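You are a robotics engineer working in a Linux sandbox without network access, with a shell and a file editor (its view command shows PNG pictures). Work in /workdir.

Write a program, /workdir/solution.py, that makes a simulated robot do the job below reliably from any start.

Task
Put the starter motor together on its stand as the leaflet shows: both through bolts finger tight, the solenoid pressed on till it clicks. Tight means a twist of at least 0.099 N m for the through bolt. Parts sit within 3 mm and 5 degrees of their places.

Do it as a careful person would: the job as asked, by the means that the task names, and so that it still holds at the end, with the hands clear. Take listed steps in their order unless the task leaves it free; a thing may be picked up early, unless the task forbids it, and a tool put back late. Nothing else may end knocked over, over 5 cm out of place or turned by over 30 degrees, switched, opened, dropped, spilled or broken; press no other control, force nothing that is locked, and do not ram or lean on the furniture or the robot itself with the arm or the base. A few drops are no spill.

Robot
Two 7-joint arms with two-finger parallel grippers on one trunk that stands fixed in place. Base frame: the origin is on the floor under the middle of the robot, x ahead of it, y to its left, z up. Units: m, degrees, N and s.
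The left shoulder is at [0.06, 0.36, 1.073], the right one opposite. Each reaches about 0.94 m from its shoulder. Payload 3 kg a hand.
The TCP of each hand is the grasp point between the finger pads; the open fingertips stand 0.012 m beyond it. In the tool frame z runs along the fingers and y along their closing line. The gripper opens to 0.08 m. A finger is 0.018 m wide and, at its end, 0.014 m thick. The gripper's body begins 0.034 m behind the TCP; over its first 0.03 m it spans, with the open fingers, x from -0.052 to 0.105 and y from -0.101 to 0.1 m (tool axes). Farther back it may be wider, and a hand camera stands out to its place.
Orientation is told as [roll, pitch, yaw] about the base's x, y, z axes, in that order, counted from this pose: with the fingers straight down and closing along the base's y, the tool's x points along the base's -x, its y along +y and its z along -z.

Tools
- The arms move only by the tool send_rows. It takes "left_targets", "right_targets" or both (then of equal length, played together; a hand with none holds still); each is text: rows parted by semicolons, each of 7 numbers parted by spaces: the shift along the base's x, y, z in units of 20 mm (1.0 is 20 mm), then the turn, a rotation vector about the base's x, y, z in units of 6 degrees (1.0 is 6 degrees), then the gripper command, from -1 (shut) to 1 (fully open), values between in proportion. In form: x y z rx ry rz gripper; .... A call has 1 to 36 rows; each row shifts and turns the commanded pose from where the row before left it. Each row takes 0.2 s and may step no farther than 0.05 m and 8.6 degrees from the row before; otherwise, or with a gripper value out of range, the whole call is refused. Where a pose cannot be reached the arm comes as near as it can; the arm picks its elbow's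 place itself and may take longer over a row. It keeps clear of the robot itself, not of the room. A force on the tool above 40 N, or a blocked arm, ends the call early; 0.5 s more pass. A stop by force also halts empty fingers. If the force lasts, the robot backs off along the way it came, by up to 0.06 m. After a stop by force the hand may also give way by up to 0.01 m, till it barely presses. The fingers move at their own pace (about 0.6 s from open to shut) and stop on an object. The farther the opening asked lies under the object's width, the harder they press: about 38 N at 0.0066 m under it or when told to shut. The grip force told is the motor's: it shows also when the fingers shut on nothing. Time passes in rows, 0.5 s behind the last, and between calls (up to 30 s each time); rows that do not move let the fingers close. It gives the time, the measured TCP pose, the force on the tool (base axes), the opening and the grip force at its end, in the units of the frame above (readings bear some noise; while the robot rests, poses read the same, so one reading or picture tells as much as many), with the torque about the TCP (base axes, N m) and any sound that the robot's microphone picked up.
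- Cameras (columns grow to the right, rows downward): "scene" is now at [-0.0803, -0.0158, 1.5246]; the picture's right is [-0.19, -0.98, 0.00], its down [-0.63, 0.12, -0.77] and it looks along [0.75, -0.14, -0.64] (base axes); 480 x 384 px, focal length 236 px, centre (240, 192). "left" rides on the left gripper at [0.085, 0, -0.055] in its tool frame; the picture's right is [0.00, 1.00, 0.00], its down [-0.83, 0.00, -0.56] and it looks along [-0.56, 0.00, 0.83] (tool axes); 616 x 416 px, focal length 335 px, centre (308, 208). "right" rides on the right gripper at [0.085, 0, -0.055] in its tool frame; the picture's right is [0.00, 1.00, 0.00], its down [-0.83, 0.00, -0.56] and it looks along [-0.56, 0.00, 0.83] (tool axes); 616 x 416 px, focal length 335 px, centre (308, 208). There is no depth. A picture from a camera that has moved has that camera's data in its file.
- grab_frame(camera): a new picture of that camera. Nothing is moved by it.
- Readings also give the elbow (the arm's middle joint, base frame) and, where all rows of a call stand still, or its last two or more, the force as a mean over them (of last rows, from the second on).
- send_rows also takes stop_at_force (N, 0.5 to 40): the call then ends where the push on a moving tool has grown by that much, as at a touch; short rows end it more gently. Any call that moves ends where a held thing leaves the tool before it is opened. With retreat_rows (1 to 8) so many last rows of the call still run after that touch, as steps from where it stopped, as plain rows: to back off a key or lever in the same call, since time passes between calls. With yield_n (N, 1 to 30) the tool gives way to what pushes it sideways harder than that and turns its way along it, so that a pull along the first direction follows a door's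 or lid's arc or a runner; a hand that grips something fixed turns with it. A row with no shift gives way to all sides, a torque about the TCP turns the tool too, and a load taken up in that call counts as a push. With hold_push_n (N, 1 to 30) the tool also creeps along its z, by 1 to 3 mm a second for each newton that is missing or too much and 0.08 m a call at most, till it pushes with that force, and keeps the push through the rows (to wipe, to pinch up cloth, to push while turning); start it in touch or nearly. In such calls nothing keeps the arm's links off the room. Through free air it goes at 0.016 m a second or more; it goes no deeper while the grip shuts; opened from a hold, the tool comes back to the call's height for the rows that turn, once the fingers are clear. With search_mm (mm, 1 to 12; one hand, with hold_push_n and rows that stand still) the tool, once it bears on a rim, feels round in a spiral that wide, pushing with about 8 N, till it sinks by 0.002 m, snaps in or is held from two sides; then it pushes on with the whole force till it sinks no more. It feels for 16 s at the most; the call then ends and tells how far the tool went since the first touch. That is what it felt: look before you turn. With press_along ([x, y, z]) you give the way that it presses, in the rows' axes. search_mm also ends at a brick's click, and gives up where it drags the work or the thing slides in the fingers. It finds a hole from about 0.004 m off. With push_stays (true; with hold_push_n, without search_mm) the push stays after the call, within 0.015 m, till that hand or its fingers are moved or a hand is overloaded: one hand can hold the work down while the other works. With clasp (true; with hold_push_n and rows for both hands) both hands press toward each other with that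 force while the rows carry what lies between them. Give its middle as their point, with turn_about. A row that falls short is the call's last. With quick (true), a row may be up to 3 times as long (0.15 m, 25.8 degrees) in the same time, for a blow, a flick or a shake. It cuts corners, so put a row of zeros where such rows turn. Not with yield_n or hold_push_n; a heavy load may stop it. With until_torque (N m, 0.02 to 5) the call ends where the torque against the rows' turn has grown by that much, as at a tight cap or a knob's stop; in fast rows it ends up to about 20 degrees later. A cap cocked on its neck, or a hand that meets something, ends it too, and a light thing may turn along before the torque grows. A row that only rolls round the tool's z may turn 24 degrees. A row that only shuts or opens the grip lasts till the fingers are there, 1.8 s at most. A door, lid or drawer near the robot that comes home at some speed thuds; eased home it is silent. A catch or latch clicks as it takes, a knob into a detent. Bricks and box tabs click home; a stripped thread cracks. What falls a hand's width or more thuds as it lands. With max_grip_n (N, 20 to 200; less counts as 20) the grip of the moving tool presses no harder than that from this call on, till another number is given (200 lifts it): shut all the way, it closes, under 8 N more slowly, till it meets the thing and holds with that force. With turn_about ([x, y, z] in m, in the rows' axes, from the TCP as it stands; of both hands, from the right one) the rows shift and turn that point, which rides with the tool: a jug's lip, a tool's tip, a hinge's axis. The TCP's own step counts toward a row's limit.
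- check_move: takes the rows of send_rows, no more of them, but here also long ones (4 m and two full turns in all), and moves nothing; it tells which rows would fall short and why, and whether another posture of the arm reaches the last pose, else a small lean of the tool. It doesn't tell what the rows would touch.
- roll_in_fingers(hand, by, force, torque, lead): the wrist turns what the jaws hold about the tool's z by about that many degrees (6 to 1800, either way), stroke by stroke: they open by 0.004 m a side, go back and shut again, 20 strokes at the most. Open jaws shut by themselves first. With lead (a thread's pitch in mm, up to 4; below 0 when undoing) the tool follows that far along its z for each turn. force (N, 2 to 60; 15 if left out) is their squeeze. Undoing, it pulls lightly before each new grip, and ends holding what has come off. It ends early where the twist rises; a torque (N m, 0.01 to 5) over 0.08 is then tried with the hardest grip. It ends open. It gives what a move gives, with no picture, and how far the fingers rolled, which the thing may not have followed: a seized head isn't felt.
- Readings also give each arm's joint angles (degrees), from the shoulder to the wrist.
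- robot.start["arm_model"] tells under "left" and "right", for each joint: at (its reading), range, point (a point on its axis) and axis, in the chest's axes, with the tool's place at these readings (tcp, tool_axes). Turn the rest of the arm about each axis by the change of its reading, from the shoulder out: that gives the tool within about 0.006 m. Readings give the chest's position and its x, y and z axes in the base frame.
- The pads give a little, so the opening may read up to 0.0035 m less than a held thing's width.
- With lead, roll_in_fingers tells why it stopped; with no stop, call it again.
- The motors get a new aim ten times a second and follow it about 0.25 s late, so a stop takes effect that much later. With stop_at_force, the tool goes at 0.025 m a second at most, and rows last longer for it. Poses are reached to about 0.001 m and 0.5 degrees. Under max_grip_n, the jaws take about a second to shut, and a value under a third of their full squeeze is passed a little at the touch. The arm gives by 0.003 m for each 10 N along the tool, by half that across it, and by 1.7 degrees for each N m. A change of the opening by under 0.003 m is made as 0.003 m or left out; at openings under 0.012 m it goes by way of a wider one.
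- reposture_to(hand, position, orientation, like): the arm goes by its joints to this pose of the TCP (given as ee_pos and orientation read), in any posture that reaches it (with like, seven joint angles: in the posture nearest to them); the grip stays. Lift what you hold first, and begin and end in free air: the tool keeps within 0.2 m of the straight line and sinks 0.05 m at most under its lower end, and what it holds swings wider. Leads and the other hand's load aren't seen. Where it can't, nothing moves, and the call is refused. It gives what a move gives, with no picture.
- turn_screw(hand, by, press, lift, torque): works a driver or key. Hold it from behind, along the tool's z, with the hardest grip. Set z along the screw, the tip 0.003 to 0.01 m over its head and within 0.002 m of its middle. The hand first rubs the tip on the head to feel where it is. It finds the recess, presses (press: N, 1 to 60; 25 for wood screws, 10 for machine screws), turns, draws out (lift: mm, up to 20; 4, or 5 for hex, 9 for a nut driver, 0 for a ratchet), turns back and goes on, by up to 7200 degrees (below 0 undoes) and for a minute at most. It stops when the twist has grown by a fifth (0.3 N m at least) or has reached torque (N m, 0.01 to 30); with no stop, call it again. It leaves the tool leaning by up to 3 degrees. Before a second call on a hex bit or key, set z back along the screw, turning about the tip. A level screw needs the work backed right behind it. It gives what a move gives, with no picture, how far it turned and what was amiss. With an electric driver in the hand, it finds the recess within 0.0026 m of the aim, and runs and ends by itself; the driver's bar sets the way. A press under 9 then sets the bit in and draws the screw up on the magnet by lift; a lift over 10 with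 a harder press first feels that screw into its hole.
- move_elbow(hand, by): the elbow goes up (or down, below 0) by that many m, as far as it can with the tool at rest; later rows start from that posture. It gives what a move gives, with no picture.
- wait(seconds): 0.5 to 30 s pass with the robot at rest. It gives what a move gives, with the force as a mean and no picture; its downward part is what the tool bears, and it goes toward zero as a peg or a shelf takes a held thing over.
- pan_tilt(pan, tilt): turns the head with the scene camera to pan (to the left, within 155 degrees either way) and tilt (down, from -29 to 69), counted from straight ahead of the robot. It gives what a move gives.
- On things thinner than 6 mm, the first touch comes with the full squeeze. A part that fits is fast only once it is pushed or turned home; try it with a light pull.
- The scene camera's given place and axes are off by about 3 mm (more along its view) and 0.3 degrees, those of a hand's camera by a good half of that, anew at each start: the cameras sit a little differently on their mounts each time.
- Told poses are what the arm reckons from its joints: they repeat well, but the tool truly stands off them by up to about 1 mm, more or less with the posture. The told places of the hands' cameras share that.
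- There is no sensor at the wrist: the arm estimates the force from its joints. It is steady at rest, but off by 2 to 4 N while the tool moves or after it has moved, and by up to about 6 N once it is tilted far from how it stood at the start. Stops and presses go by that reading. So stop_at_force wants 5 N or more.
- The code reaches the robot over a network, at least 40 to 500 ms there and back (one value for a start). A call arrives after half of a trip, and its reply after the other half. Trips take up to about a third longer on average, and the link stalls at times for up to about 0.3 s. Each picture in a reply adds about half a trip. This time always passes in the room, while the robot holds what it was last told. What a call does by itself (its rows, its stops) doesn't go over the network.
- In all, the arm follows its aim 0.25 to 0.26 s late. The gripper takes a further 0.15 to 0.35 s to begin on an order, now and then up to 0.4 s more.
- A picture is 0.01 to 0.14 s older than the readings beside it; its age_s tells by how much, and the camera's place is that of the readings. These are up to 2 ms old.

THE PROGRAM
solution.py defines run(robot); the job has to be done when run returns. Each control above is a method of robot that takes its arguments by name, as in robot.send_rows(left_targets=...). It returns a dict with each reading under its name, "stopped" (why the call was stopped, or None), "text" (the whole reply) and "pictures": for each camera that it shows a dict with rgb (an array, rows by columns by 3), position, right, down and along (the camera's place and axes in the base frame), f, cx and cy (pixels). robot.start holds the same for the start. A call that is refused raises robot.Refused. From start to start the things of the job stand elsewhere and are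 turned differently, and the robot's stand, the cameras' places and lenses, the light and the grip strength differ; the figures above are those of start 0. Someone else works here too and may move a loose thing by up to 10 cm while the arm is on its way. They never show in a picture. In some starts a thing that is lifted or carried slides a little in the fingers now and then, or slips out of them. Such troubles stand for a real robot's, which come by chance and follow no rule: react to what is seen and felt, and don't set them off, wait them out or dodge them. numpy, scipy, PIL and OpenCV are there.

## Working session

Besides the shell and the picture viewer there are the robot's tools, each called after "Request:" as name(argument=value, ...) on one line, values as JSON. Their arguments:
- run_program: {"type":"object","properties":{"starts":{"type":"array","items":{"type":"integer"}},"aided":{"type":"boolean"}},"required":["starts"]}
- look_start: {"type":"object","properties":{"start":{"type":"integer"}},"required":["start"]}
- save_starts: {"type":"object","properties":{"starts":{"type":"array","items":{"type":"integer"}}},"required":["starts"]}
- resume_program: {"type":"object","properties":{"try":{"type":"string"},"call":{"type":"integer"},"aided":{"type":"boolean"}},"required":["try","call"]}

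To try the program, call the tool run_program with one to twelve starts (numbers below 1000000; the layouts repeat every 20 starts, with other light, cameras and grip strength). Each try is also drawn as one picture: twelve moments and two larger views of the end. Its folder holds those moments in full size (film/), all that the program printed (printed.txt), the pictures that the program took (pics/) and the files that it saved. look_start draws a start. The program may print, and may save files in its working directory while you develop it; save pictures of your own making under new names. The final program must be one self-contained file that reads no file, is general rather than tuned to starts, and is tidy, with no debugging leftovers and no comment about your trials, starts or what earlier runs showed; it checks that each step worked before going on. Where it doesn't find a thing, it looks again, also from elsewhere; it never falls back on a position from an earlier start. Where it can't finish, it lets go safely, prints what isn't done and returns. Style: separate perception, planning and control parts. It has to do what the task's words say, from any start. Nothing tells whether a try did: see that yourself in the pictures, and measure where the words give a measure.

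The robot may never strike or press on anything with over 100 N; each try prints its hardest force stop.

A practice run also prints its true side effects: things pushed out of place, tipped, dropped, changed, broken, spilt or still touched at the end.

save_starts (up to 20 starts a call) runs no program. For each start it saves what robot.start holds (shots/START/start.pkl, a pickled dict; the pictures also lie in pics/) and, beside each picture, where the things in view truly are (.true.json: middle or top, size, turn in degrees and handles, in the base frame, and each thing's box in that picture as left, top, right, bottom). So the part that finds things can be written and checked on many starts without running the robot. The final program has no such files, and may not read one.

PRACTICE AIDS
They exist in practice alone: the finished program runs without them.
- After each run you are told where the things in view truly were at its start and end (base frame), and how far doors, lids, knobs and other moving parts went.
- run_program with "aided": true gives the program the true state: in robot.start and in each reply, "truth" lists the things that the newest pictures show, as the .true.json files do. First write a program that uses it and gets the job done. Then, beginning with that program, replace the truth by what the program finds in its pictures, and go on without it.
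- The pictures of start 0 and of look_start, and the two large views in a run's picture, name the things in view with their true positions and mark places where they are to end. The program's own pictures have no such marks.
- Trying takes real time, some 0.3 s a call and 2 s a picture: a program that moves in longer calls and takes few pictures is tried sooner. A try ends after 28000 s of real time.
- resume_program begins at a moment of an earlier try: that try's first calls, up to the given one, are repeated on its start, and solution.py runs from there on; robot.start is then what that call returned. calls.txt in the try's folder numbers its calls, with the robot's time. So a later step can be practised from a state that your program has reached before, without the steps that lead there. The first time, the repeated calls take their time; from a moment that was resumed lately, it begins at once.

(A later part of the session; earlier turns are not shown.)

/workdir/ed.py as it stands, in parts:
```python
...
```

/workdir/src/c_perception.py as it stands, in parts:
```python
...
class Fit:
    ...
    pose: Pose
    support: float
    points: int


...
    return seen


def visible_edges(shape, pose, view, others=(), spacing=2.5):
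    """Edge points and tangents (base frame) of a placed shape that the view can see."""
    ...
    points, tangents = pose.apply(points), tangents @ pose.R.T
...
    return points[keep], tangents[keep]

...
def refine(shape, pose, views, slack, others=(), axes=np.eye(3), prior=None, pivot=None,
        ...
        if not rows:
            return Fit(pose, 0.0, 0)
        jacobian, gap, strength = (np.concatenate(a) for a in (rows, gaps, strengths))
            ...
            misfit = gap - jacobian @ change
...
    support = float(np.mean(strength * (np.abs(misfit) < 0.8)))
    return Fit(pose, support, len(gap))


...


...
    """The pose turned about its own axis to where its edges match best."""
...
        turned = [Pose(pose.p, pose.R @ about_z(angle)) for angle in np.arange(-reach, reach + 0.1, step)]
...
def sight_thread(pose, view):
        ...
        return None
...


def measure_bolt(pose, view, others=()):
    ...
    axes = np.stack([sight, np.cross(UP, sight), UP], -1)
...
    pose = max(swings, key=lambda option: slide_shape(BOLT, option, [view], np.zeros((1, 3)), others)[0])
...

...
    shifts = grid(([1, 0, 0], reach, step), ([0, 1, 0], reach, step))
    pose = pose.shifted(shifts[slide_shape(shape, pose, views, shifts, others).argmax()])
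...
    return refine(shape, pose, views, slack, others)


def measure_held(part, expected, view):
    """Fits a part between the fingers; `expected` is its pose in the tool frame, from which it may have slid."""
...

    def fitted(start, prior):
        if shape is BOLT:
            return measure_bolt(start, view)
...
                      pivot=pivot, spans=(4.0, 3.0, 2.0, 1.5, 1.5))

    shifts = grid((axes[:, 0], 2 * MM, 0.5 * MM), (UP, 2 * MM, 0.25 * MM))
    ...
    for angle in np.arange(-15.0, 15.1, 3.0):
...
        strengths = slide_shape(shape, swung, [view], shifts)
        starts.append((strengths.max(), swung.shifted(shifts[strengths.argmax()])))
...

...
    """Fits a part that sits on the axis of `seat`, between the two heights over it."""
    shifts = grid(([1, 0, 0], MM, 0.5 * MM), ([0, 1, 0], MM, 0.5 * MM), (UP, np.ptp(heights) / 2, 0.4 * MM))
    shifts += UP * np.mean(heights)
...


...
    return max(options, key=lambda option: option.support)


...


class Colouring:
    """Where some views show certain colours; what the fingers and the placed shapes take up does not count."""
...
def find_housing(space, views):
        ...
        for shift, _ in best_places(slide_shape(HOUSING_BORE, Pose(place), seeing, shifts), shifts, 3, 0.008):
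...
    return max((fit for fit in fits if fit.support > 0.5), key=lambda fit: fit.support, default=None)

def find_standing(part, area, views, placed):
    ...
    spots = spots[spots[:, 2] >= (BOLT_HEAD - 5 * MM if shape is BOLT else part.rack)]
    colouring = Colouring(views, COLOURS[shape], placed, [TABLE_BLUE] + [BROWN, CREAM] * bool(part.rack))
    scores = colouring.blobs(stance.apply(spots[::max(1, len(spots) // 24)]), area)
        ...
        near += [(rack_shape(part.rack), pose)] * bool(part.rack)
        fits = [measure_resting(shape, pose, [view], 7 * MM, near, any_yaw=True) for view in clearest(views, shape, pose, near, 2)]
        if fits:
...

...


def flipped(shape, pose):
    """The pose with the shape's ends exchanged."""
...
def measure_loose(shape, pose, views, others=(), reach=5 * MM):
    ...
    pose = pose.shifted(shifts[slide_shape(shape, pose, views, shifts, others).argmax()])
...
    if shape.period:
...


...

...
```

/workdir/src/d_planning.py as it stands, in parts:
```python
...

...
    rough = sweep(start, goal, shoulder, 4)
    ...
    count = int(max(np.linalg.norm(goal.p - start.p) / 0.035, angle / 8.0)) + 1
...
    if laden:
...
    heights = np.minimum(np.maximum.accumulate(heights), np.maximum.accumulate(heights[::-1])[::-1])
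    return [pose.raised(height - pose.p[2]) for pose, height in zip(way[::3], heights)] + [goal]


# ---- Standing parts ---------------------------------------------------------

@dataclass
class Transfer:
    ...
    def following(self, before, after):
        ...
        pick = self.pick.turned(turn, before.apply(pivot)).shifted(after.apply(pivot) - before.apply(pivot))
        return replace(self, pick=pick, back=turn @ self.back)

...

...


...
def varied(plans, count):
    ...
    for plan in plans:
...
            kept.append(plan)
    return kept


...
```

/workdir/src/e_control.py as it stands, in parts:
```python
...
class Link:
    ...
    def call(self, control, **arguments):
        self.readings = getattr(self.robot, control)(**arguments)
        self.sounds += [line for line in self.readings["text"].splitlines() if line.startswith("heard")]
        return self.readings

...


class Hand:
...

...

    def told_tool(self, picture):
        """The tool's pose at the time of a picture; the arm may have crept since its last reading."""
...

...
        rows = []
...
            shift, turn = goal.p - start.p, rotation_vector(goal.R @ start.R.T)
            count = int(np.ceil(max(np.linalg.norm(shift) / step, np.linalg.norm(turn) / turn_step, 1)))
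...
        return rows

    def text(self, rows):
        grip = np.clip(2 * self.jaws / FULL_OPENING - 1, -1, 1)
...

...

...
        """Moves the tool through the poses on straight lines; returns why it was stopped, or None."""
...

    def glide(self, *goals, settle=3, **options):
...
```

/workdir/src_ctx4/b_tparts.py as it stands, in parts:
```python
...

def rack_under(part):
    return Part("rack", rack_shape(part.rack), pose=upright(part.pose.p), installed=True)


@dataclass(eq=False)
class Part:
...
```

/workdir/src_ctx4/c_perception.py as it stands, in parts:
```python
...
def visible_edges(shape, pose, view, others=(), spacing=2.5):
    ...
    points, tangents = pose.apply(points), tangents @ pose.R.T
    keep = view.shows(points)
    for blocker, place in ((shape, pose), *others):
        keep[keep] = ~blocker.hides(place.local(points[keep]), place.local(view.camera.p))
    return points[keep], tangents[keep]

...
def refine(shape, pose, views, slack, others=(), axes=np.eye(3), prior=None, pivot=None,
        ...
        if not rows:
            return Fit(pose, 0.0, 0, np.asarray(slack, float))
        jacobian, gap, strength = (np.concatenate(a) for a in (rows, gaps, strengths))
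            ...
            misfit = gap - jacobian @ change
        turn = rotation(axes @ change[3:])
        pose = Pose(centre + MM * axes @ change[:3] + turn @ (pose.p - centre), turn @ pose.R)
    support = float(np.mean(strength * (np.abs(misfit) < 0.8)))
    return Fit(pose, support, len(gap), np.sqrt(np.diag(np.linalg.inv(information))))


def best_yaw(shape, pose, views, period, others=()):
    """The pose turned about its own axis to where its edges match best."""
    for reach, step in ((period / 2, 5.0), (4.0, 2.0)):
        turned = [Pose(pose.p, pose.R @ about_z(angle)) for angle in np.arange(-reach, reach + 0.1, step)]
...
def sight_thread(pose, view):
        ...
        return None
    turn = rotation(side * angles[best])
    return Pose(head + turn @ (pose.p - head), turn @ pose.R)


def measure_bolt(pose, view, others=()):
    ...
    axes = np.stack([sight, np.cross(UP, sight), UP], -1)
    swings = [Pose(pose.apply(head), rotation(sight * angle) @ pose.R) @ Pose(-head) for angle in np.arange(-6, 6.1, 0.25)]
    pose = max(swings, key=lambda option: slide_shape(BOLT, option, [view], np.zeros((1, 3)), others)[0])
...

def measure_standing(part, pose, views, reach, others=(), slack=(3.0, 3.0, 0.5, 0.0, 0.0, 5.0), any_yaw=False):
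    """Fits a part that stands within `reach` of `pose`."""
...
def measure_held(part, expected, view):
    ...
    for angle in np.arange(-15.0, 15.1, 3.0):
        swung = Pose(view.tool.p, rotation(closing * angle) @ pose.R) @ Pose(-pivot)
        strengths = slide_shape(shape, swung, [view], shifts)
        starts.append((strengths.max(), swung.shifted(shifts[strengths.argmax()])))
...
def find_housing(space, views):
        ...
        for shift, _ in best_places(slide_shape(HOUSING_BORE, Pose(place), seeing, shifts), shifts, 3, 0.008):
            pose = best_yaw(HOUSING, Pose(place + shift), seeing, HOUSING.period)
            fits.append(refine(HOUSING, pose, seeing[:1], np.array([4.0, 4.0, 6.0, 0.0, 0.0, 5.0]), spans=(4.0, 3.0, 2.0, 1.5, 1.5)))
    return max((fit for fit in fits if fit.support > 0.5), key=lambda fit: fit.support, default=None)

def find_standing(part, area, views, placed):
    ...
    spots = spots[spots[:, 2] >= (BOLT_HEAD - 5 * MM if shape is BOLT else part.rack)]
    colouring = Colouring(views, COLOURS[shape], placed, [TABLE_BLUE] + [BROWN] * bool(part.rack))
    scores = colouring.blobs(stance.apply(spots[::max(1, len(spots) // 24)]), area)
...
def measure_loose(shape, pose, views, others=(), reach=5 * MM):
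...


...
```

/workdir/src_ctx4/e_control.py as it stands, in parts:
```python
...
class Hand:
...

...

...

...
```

```bash
cd /workdir; sed -i 's/measure_standing/measure_resting/g' src/c_perception.py dropdata.py t*.py
python3 - <<'EOF'
from ed import *
P='c_perception'
sub(P,'''def visible_edges(shape, pose, view, others=(), spacing=2.5):''','''def in_sight(points, view, placed):
    """Which points the view shows, with none of the placed shapes in front of them."""
    seen = view.shows(points)
    for shape, pose in placed:
        seen[seen] = ~shape.hides(pose.local(points[seen]), pose.local(view.camera.p))
    return seen


def visible_edges(shape, pose, view, others=(), spacing=2.5):''')
sub(P,'''    keep = view.shows(points)
    for blocker, place in ((shape, pose), *others):
        keep[keep] = ~blocker.hides(place.local(points[keep]), place.local(view.camera.p))
''','''    keep = in_sight(points, view, [(shape, pose), *others])
''')
sub(P,'''        turn = rotation(axes @ change[3:])
        pose = Pose(centre + MM * axes @ change[:3] + turn @ (pose.p - centre), turn @ pose.R)
''','''        pose = pose.turned(rotation(axes @ change[3:]), centre).shifted(MM * axes @ change[:3])
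''')
sub(P,'''def best_yaw(shape, pose, views, period, others=()):
    """The pose turned about its own axis to where its edges match best."""
    for reach, step in ((period / 2, 5.0), (4.0, 2.0)):''','''def polish(shape, pose, views, slack, turns, others=()):
    """The best of the fits that start from the pose and from it turned a little either way about its own axes."""
    starts = [pose.turned(rotation(side * pose.R @ turn), pose.apply(shape.middle)) for turn in turns for side in (1, -1)]
    return max((refine(shape, start, views, slack, others) for start in [pose] + starts), key=lambda fit: fit.support)


def best_yaw(shape, pose, views, others=()):
    """The pose turned about its own axis to where its edges match best."""
    for reach, step in ((shape.period / 2, 5.0), (4.0, 2.0)):''')
sub(P,'''    turn = rotation(side * angles[best])
    return Pose(head + turn @ (pose.p - head), turn @ pose.R)
''','''    return pose.turned(rotation(side * angles[best]), head)
''')
sub(P,'''    swings = [Pose(pose.apply(head), rotation(sight * angle) @ pose.R) @ Pose(-head) for angle in np.arange(-6, 6.1, 0.25)]''',
'''    swings = [pose.turned(rotation(sight * angle), pose.apply(head)) for angle in np.arange(-6, 6.1, 0.25)]''')
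cut(P,'def measure_resting(','def measure_held(','''def measure_resting(shape, pose, views, reach, others=(), slack=(3.0, 3.0, 0.5, 0.0, 0.0, 5.0), any_yaw=False):
    """Fits a part that rests within `reach` of `pose`, the same way up."""
    step = 1.3 * min(np.linalg.norm(pose.apply(shape.middle) - view.camera.p) / view.focal for view in views)
    shifts = grid(([1, 0, 0], reach, step), ([0, 1, 0], reach, step))
    pose = pose.shifted(shifts[slide_shape(shape, pose, views, shifts, others).argmax()])
    if shape is BOLT and pose.tilt < STANDING_TILT:
        return measure_bolt(best_yaw(BOLT, pose, views, others), views[-1], others)
    if any_yaw and shape.period:
        pose = refine(shape, pose, views, slack, others, spans=(3.0, 2.0)).pose
        return polish(shape, best_yaw(shape, pose, views, others), views, slack, [4 * UP], others)
    return refine(shape, pose, views, slack, others)


''')
sub(P,'''    def fitted(start, prior):
        if shape is BOLT:
            return measure_bolt(start, view)
        return refine(shape, start, [view], np.array([0.6, 0.5, 0.6, 0.5, 1.0, 2.0]), axes=axes, prior=prior,
                      pivot=pivot, spans=(4.0, 3.0, 2.0, 1.5, 1.5))
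''','''    def fitted(start, prior):
        if shape is BOLT:
            return measure_bolt(start, view)
        return refine(shape, start, [view], (0.6, 0.5, 0.6, 0.5, 1.0, 0.0), axes=axes, prior=prior,
                      pivot=pivot, spans=(4.0, 3.0, 2.0, 1.5, 1.5))
''')
sub(P,'''        swung = Pose(view.tool.p, rotation(closing * angle) @ pose.R) @ Pose(-pivot)
''','''        swung = pose.turned(rotation(closing * angle), view.tool.p)
''')
cut(P,'def measure_seated(','class Colouring','''def measure_seated(shape, seat, heights, views, others):
    """Fits a part that sits on the axis of `seat`, between the two heights over it."""
    shifts = grid(([1, 0, 0], MM, 0.5 * MM), ([0, 1, 0], MM, 0.5 * MM), (UP, np.ptp(heights) / 2, 0.4 * MM))
    shifts += UP * np.mean(heights)
    strengths = slide_shape(shape, seat, views, shifts, others) - 30 * np.hypot(shifts[:, 0], shifts[:, 1])
    return refine(shape, seat.shifted(shifts[strengths.argmax()]), views, (0.7, 0.7, 1.5, 0.7, 0.7, 3.0), others)


def measure_head(seat, views, others):
    """Fits the head of a bolt that hangs in its ear; `seat` is the bolt's pose where its thread begins to bite."""
    options = [measure_seated(BOLT_HEAD_ONLY, upright(seat.p, yaw), (-8 * MM, 7 * MM), views, others) for yaw in (0, 15, 30, 45)]
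    return max(options, key=lambda option: option.support)


def colour_share(shape, pose, views, others, colours):
    """How well the views show the colours where the placed shape should be seen, from 0 to 1."""
    spots = pose.apply(shape.spots(300))
    values = np.concatenate([sample(view.likeness(colours), view.project(spots[in_sight(spots, view, others)])) for view in views])
    return float(values.sum() / (len(values) + 1))


''')
sub(P,'''            pose = best_yaw(HOUSING, Pose(place + shift), seeing, HOUSING.period)
            fits.append(refine(HOUSING, pose, seeing[:1], np.array([4.0, 4.0, 6.0, 0.0, 0.0, 5.0]), spans=(4.0, 3.0, 2.0, 1.5, 1.5)))
''','''            slack = (4.0, 4.0, 6.0, 0.0, 0.0, 5.0)
            pose = refine(HOUSING, best_yaw(HOUSING, Pose(place + shift), seeing), seeing[:1], slack, spans=(4.0, 3.0)).pose
            fits.append(polish(HOUSING, pose, seeing[:1], slack, [3 * UP]))
''')
sub(P,'[TABLE_BLUE] + [BROWN] * bool(part.rack))','[TABLE_BLUE] + [BROWN, CREAM] * bool(part.rack))')
sub(P,'fits = [measure_resting(part, pose,','fits = [measure_resting(shape, pose,')
sub(P,'''    slack = np.array([3.0, 3.0, 3.0, 8.0, 8.0, 8.0])
    pose = refine(shape, pose, views, slack, others, spans=(6.0, 4.0, 3.0, 2.0)).pose
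    if shape.period:
        pose = best_yaw(shape, pose, views, shape.period, others)
    return refine(shape, pose, views, slack, others)
''','''    pose = refine(shape, pose, views, LOOSE_SLACK, others, spans=(6.0, 4.0, 3.0, 2.0)).pose
    if shape.period:
        pose = best_yaw(shape, pose, views, others)
    return refine(shape, pose, views, LOOSE_SLACK, others)
''')
sub(P,'''def flipped(shape, pose):''','''LOOSE_SLACK = (3.0, 3.0, 3.0, 8.0, 8.0, 8.0)


def flipped(shape, pose):''')
s=open('src/c_perception.py').read()
import re
s=re.sub(r'np\.array\(\[((?:[0-9.]+, ){5}[0-9.]+)\]\)',r'(\1)',s)
s=s.replace('''    support: float
    points: int
    spread: np.ndarray
''','''    support: float
    points: int
''').replace('Fit(pose, 0.0, 0, np.asarray(slack, float))','Fit(pose, 0.0, 0)').replace('Fit(pose, support, len(gap), np.sqrt(np.diag(np.linalg.inv(information))))','Fit(pose, support, len(gap))')
s+='''

def find_near_seat(part, seat, views, others):
    """Looks for a part that has fallen onto its seat and may be caught on the way in; gives its fit, or None."""
    shape, starts = part.shape, []
    shifts = grid(([1, 0, 0], 0.012, 0.002), ([0, 1, 0], 0.012, 0.002), (UP, 0.008, 0.002))
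    for height, tip in product(np.arange(0.006, part.entry + 0.014, 0.016), [0 * UP, *circle(10.0, 0.0, 6), *circle(22.0, 0.0, 8)]):
        pose = seat.turned(rotation(tip), seat.apply(shape.middle)).raised(height)
        strengths = slide_shape(shape, pose, views, shifts, others)
        starts.append((strengths.max(), pose.shifted(shifts[strengths.argmax()])))
    fits = [measure_loose(shape, pose, views, others, 2 * MM) for _, pose in sorted(starts, key=lambda entry: -entry[0])[:8]]
    merits = [fit.support * np.sqrt(colour_share(shape, fit.pose, views, others, COLOURS[shape])) for fit in fits]
    dev_note("   near seat", [(dev_mm(f.pose.p - seat.p), round(f.pose.tilt), round(f.support, 2), round(m, 2)) for f, m in zip(fits, merits)])  #DEV
    return fits[np.argmax(merits)] if max(merits) > 0.27 else None
'''
open('src/c_perception.py','w').write(s)
D='d_planning'
sub(D,'''def plan_route(start, goal, shoulder, points, obstacles, margin):
    """Waypoints up, across and down, no higher than it takes to keep the given points of the hand clear."""''','''def plan_route(start, goal, shoulder, points, obstacles, laden):
    """Waypoints up, across and down that keep the given points of the hand clear; a load is carried low."""''')
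cut(D,'    level = min(start.p[2], goal.p[2])','''

# ---- Standing parts''','''    way = sweep(start, goal, shoulder, 3 * count)
    if laden:
        way = [start] + [pose.raised(min(start.p[2], goal.p[2]) - pose.p[2]) for pose in way[1:-1]] + [goal]
    lifts = np.array([obstacles.lift_needed(pose.apply(points), 0.018 if laden else 0.03) for pose in way])
    needed = np.where(lifts > 0, lifts + [pose.p[2] for pose in way], 0.0)
    heights = np.array([max(way[i].p[2], needed[max(i - 3, 0):i + 4].max()) for i in range(0, len(way), 3)])
    heights = np.minimum(np.maximum.accumulate(heights), np.maximum.accumulate(heights[::-1])[::-1])
    return [pose.raised(height - pose.p[2]) for pose, height in zip(way[::3], heights)] + [goal]
''')
sub(D,'''        return replace(self, pick=pick, back=turn @ self.back)
''','''        return replace(self, pick=pick, back=turn @ self.back)

    def grips_like(self, other):
        return (self.hand is other.hand and np.linalg.norm(self.pick.p - other.pick.p) < 0.015
                and np.linalg.norm(self.pick.R - other.pick.R) < 0.2)

    def outline(self):
        """Tool poses along the whole way of the hand, from where it is."""
        stops = [self.hand.aim, self.pick.shifted(self.back * HOVER), self.pick, self.place.raised(HOVER), self.place]
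        return [pose for start, goal in zip(stops, stops[1:]) for pose in sweep(start, goal, self.hand.shoulder, 4)[1:]]
''')
sub(D,'''        if len(kept) < count and not any(
                other.hand is plan.hand and np.linalg.norm(other.pick.p - plan.pick.p) < 0.015
                and np.linalg.norm(other.pick.R - plan.pick.R) < 0.2 for other in kept):
''','''        if len(kept) < count and not any(plan.grips_like(other) for other in kept):
''')
C='e_control'
sub(C,'''        self.sounds += [line for line in self.readings["text"].splitlines() if line.startswith("heard")]
        return self.readings
''','''        self.sounds += [line for line in self.readings["text"].splitlines() if line.startswith("heard")]
        return self.readings

    def heard(self, sound):
        return any(sound in line for line in self.sounds)
''')
sub(C,'''    def move(self, *goals, step=0.04, turn_step=8.0, settle=0, **options):
        """Moves the tool through the poses on straight lines; returns why it was stopped, or None."""
        rows = []
        for start, goal in zip((self.aim,) + goals, goals):
            rows += self.rows_to(start, goal, step, turn_step)
        return self.send(rows + [np.zeros(6)] * settle, **options)
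''','''    def can_follow(self, *goals):
        """Whether the arm could take the tool through the poses; nothing moves."""
        reply = self.link.robot.check_move(**{f"{self.side}_targets": self.text(self.rows_through(goals, 1.0, 180.0))})
        dev_note("   check", self.side, reply["text"][:200])  #DEV
        return "fall short" not in reply["text"]

    def move(self, *goals, step=0.04, settle=0, **options):
        """Moves the tool through the poses on straight lines; returns why it was stopped, or None."""
        return self.send(self.rows_through(goals, step, min(8.0, 300 * step)) + [np.zeros(6)] * settle, **options)
''')
cut(C,'    def rows_to(','    def text(','''    def rows_through(self, goals, step, turn_step):
        rows = []
        for start, goal in zip((self.aim, *goals), goals):
            shift, turn = goal.p - start.p, rotation_vector(goal.R @ start.R.T)
            count = int(np.ceil(max(np.linalg.norm(shift) / step, np.linalg.norm(turn) / turn_step, 1)))
            rows += [np.concatenate([shift / 0.02, turn / 6.0]) / count] * count
        return rows

''')
sub(C,'''    def told_tool(self, picture):''','''    def stands_at(self, tool, tolerance):
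        return np.linalg.norm(self.pose.p - tool.p) < tolerance and np.linalg.norm(rotation_vector(self.pose.R @ tool.R.T)) < 3.0

    def told_tool(self, picture):''')
sub('b_tparts','''def rack_under(part):
    return Part("rack", rack_shape(part.rack), pose=upright(part.pose.p), installed=True)


''','')
EOF
cat > src/c_world.py <<'EOF'


GOOD_FIT = 0.42


class Bench:
    """What is known of the things on the bench, kept up to date from pictures."""

    def __init__(self):
        self.housing, self.parts = leaflet()
        self.racks = []
        self.clear_table = np.zeros((0, 3))

    @property
    def table(self):
        return self.housing.pose.p[2] - TABLE_UNDER_HOUSING

    def known(self, *without):
        return [part for part in (self.housing, *self.parts, *self.racks) if part.pose and part not in without]

    def loose(self):
        return [part for part in self.known() if not part.installed]

    def missing(self):
        """The parts whose place is unknown, those that are easiest to tell first."""
        return sorted((part for part in self.parts if not part.pose),
                      key=lambda part: (bool(part.rack) and part.shape is not ARMATURE, -part.shape.radius))

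    def placed(self):
        """The shapes whose colours must not be taken for a missing part."""
        return [(part.shape, part.pose) for part in self.known(*self.racks)] + [(LUGS, self.housing.pose)]

    def seat(self, part):
        """Where the part belongs, going by where its base is now."""
        base, yaw = part.base.pose, self.housing.pose.yaw
        turn = wrap(yaw - base.yaw, part.base.shape.period or 360.0)
        offset = about_z(turn - wrap(turn, part.base.shape.period or 360.0)) @ part.seat
        return upright(base.apply(offset), yaw)

    def blockers(self, part, pose, views):
        """The placed shapes that may hide some of the part, at that pose, from the views."""
        found = []
        for other, view in product(self.known(part), views):
            sight, offset = pose.apply(part.shape.middle) - view.camera.p, other.middle - view.camera.p
            nearest = np.clip(offset @ sight / (sight @ sight), 0.0, 1.0) * sight
            if np.linalg.norm(offset - nearest) < sum(np.hypot(p.shape.radius, p.shape.height / 2) for p in (part, other)):
                found.append(other)
        return [(other.shape, other.pose) for other in dict.fromkeys(found)]

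    def area(self, step):
        """Places all over the table's top."""
        return grid(([1, 0, 0], 0.23, step), ([0, 1, 0], 0.56, step)) + [0.71, self.housing.pose.p[1], self.table]

    def find_upright(self, part, area, views):
        """Looks for the part standing at the free places of an area of the table."""
        free = (np.abs(self.housing.pose.local(area)[:, :2]) > STAND_PLATES[0, 2:4]).any(1)
        for other in self.loose():
            free &= np.linalg.norm((area - other.middle)[:, :2], axis=1) > min(other.shape.radius, other.shape.height / 2)
        return find_standing(part, area[free], views, self.placed()) if free.any() else None

    def note_upright(self, part, pose):
        part.pose = pose
        if part.rack and all(flat_distance(rack.pose.p, pose.p) > 0.015 for rack in self.racks):
            self.racks.append(Part("rack", rack_shape(part.rack), pose=upright(pose.p), installed=True))

    def search(self, views):
        """Notes where the table is bare, and looks for the missing parts that should still be standing."""
        places, patch = self.area(0.012), np.concatenate([circle(0.02, 0.0, 6), circle(0.045, 0.0, 12)])
        self.clear_table = places[Colouring(views, [TABLE_BLUE]).blobs(patch, places) > 0.6]
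        for part in self.missing():
            fit = None if part.astray else self.find_upright(part, self.area(0.004), views)
            dev_found(part, fit)  #DEV
            if fit:
                self.note_upright(part, fit.pose)

    def likely_places(self, part, views):
        """Where the views suggest that the middle of a part lies, whichever way up it is."""
        over_table = (self.area(0.005)[:, None] + UP * np.array([[0.006], [0.015], [0.024], [0.033], [0.042]])).reshape(-1, 3)
        over_stand = self.housing.pose.apply(grid(([1, 0, 0], 0.07, 0.007), ([0, 1, 0], 0.1, 0.007), (UP, 0.09, 0.01))) + UP * 0.05
        space = np.concatenate([over_table[np.abs(over_table[:, 0] - 0.71) < 0.195], over_stand])
        fits = [self.find_upright(part, self.area(0.004), views)]
        fits += [fit for merit, fit in find_fallen(part.shape, space, views, self.placed(), self.table, 6) if merit > 0.08]
        places = []
        for place in (fit.pose.apply(part.shape.middle) for fit in fits if fit):
            if all(np.linalg.norm(place - other) > 0.02 for other in places):
                places.append(place)
        dev_note("   likely", part.name, [dev_mm(place) for place in places])  #DEV
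        return places[:4]

    def identify(self, part, place, views):
        """Looks for the part in close views of a place; returns whether it is there."""
        shape, nearby = part.shape, grid(*[(axis, 0.012, 0.004) for axis in np.eye(3)])
        fit = part.rack and self.find_upright(part, nearby[nearby[:, 2] == 0] + [*place[:2], self.table], views)
        if fit and fit.support > 0.55:
            dev_fit("racked", part, fit, views[0], fit.pose)  #DEV
            self.note_upright(part, fit.pose)
            return True
        for merit, fit in find_fallen(shape, nearby + place, views, self.placed(), self.table, 1)[:1]:
            fit = polish(shape, fit.pose, views, LOOSE_SLACK, 7 * np.eye(3)[:2], self.blockers(part, fit.pose, views))
            dev_fit("close %.2f tilt %.0f" % (merit, fit.pose.tilt), part, fit, views[0], fit.pose)  #DEV
            if merit > 0.3 and fit.support > 0.45:
                pose = flipped(shape, fit.pose) if shape in REVERSIBLE and fit.pose.tilt > 90 else fit.pose
                part.pose = upright(pose.p, pose.yaw) if pose.tilt < 4 and not part.rack else pose
        return bool(part.pose)

    def audit(self, views):
        """Forgets the loose parts that the views should show but do not; returns whether there were any."""
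        gone = []
        for part in self.loose():
            others = self.blockers(part, part.pose, views)
            showing = [view for view in views if view.shows(part.pose.apply(part.shape.skin)).all()]
            showing = clearest(showing, part.shape, part.pose, others, 1) if showing else []
            if showing and colour_share(part.shape, part.pose, showing, others, [TABLE_BLUE]) > 0.15:
                fit = measure_resting(part.shape, part.pose, showing, 4 * MM, others)
                if fit.points > 30 and fit.support < 0.36:
                    dev_fit("GONE", part, fit, showing[0], part.pose)  #DEV
                    gone.append(part)
        for part in gone:
            part.lose()
        return bool(gone)

    def remeasure(self, part, views, reach, slack, any_yaw=False):
        """Updates the pose of a part that should be about where it was; returns whether the views show it."""
        fit = measure_resting(part.shape, part.pose, views, reach, self.blockers(part, part.pose, views), slack, any_yaw)
        dev_fit("yaw" if any_yaw else "base" if part.installed else "hover", part, fit, views[-1], part.pose)  #DEV
        if fit.support > GOOD_FIT:
            part.pose = fit.pose
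        return fit.support > GOOD_FIT

    def check_seat(self, part, seat, views):
        """Takes the part as installed if the views show it in its seat; returns whether they do."""
        others = self.blockers(part, seat, views)
        if part.shape is BOLT:
            shape, fit = BOLT_HEAD_ONLY, measure_head(seat, views, others)
        else:
            shape, fit = part.shape, measure_seated(part.shape, seat, (-3 * MM, part.short + 4 * MM), views, others)
        colour = colour_share(shape, fit.pose, views, others, COLOURS[part.shape])
        dev_fit("seated colour %.2f" % colour, part, fit, views[0], seat)  #DEV
        if fit.support * np.sqrt(colour) > 0.2 and abs(fit.pose.p[2] - seat.p[2]) < 2.8 * MM and fit.pose.tilt < 3:
            part.pose, part.installed = seat if part.shape is BOLT else upright(fit.pose.p, fit.pose.yaw), True
        return part.installed

    def search_seat(self, part, views):
        """Looks for the part in its seat, and then caught on the way into it; returns whether it is there."""
        seat = self.seat(part)
        others = self.blockers(part, seat, views)
        if not self.check_seat(part, best_yaw(part.shape, seat, views, others) if part.keyed else seat, views):
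            fit = find_near_seat(part, seat, views, others)
            part.pose = fit and fit.pose
        return bool(part.pose)
EOF
```

```text
(no output)
```

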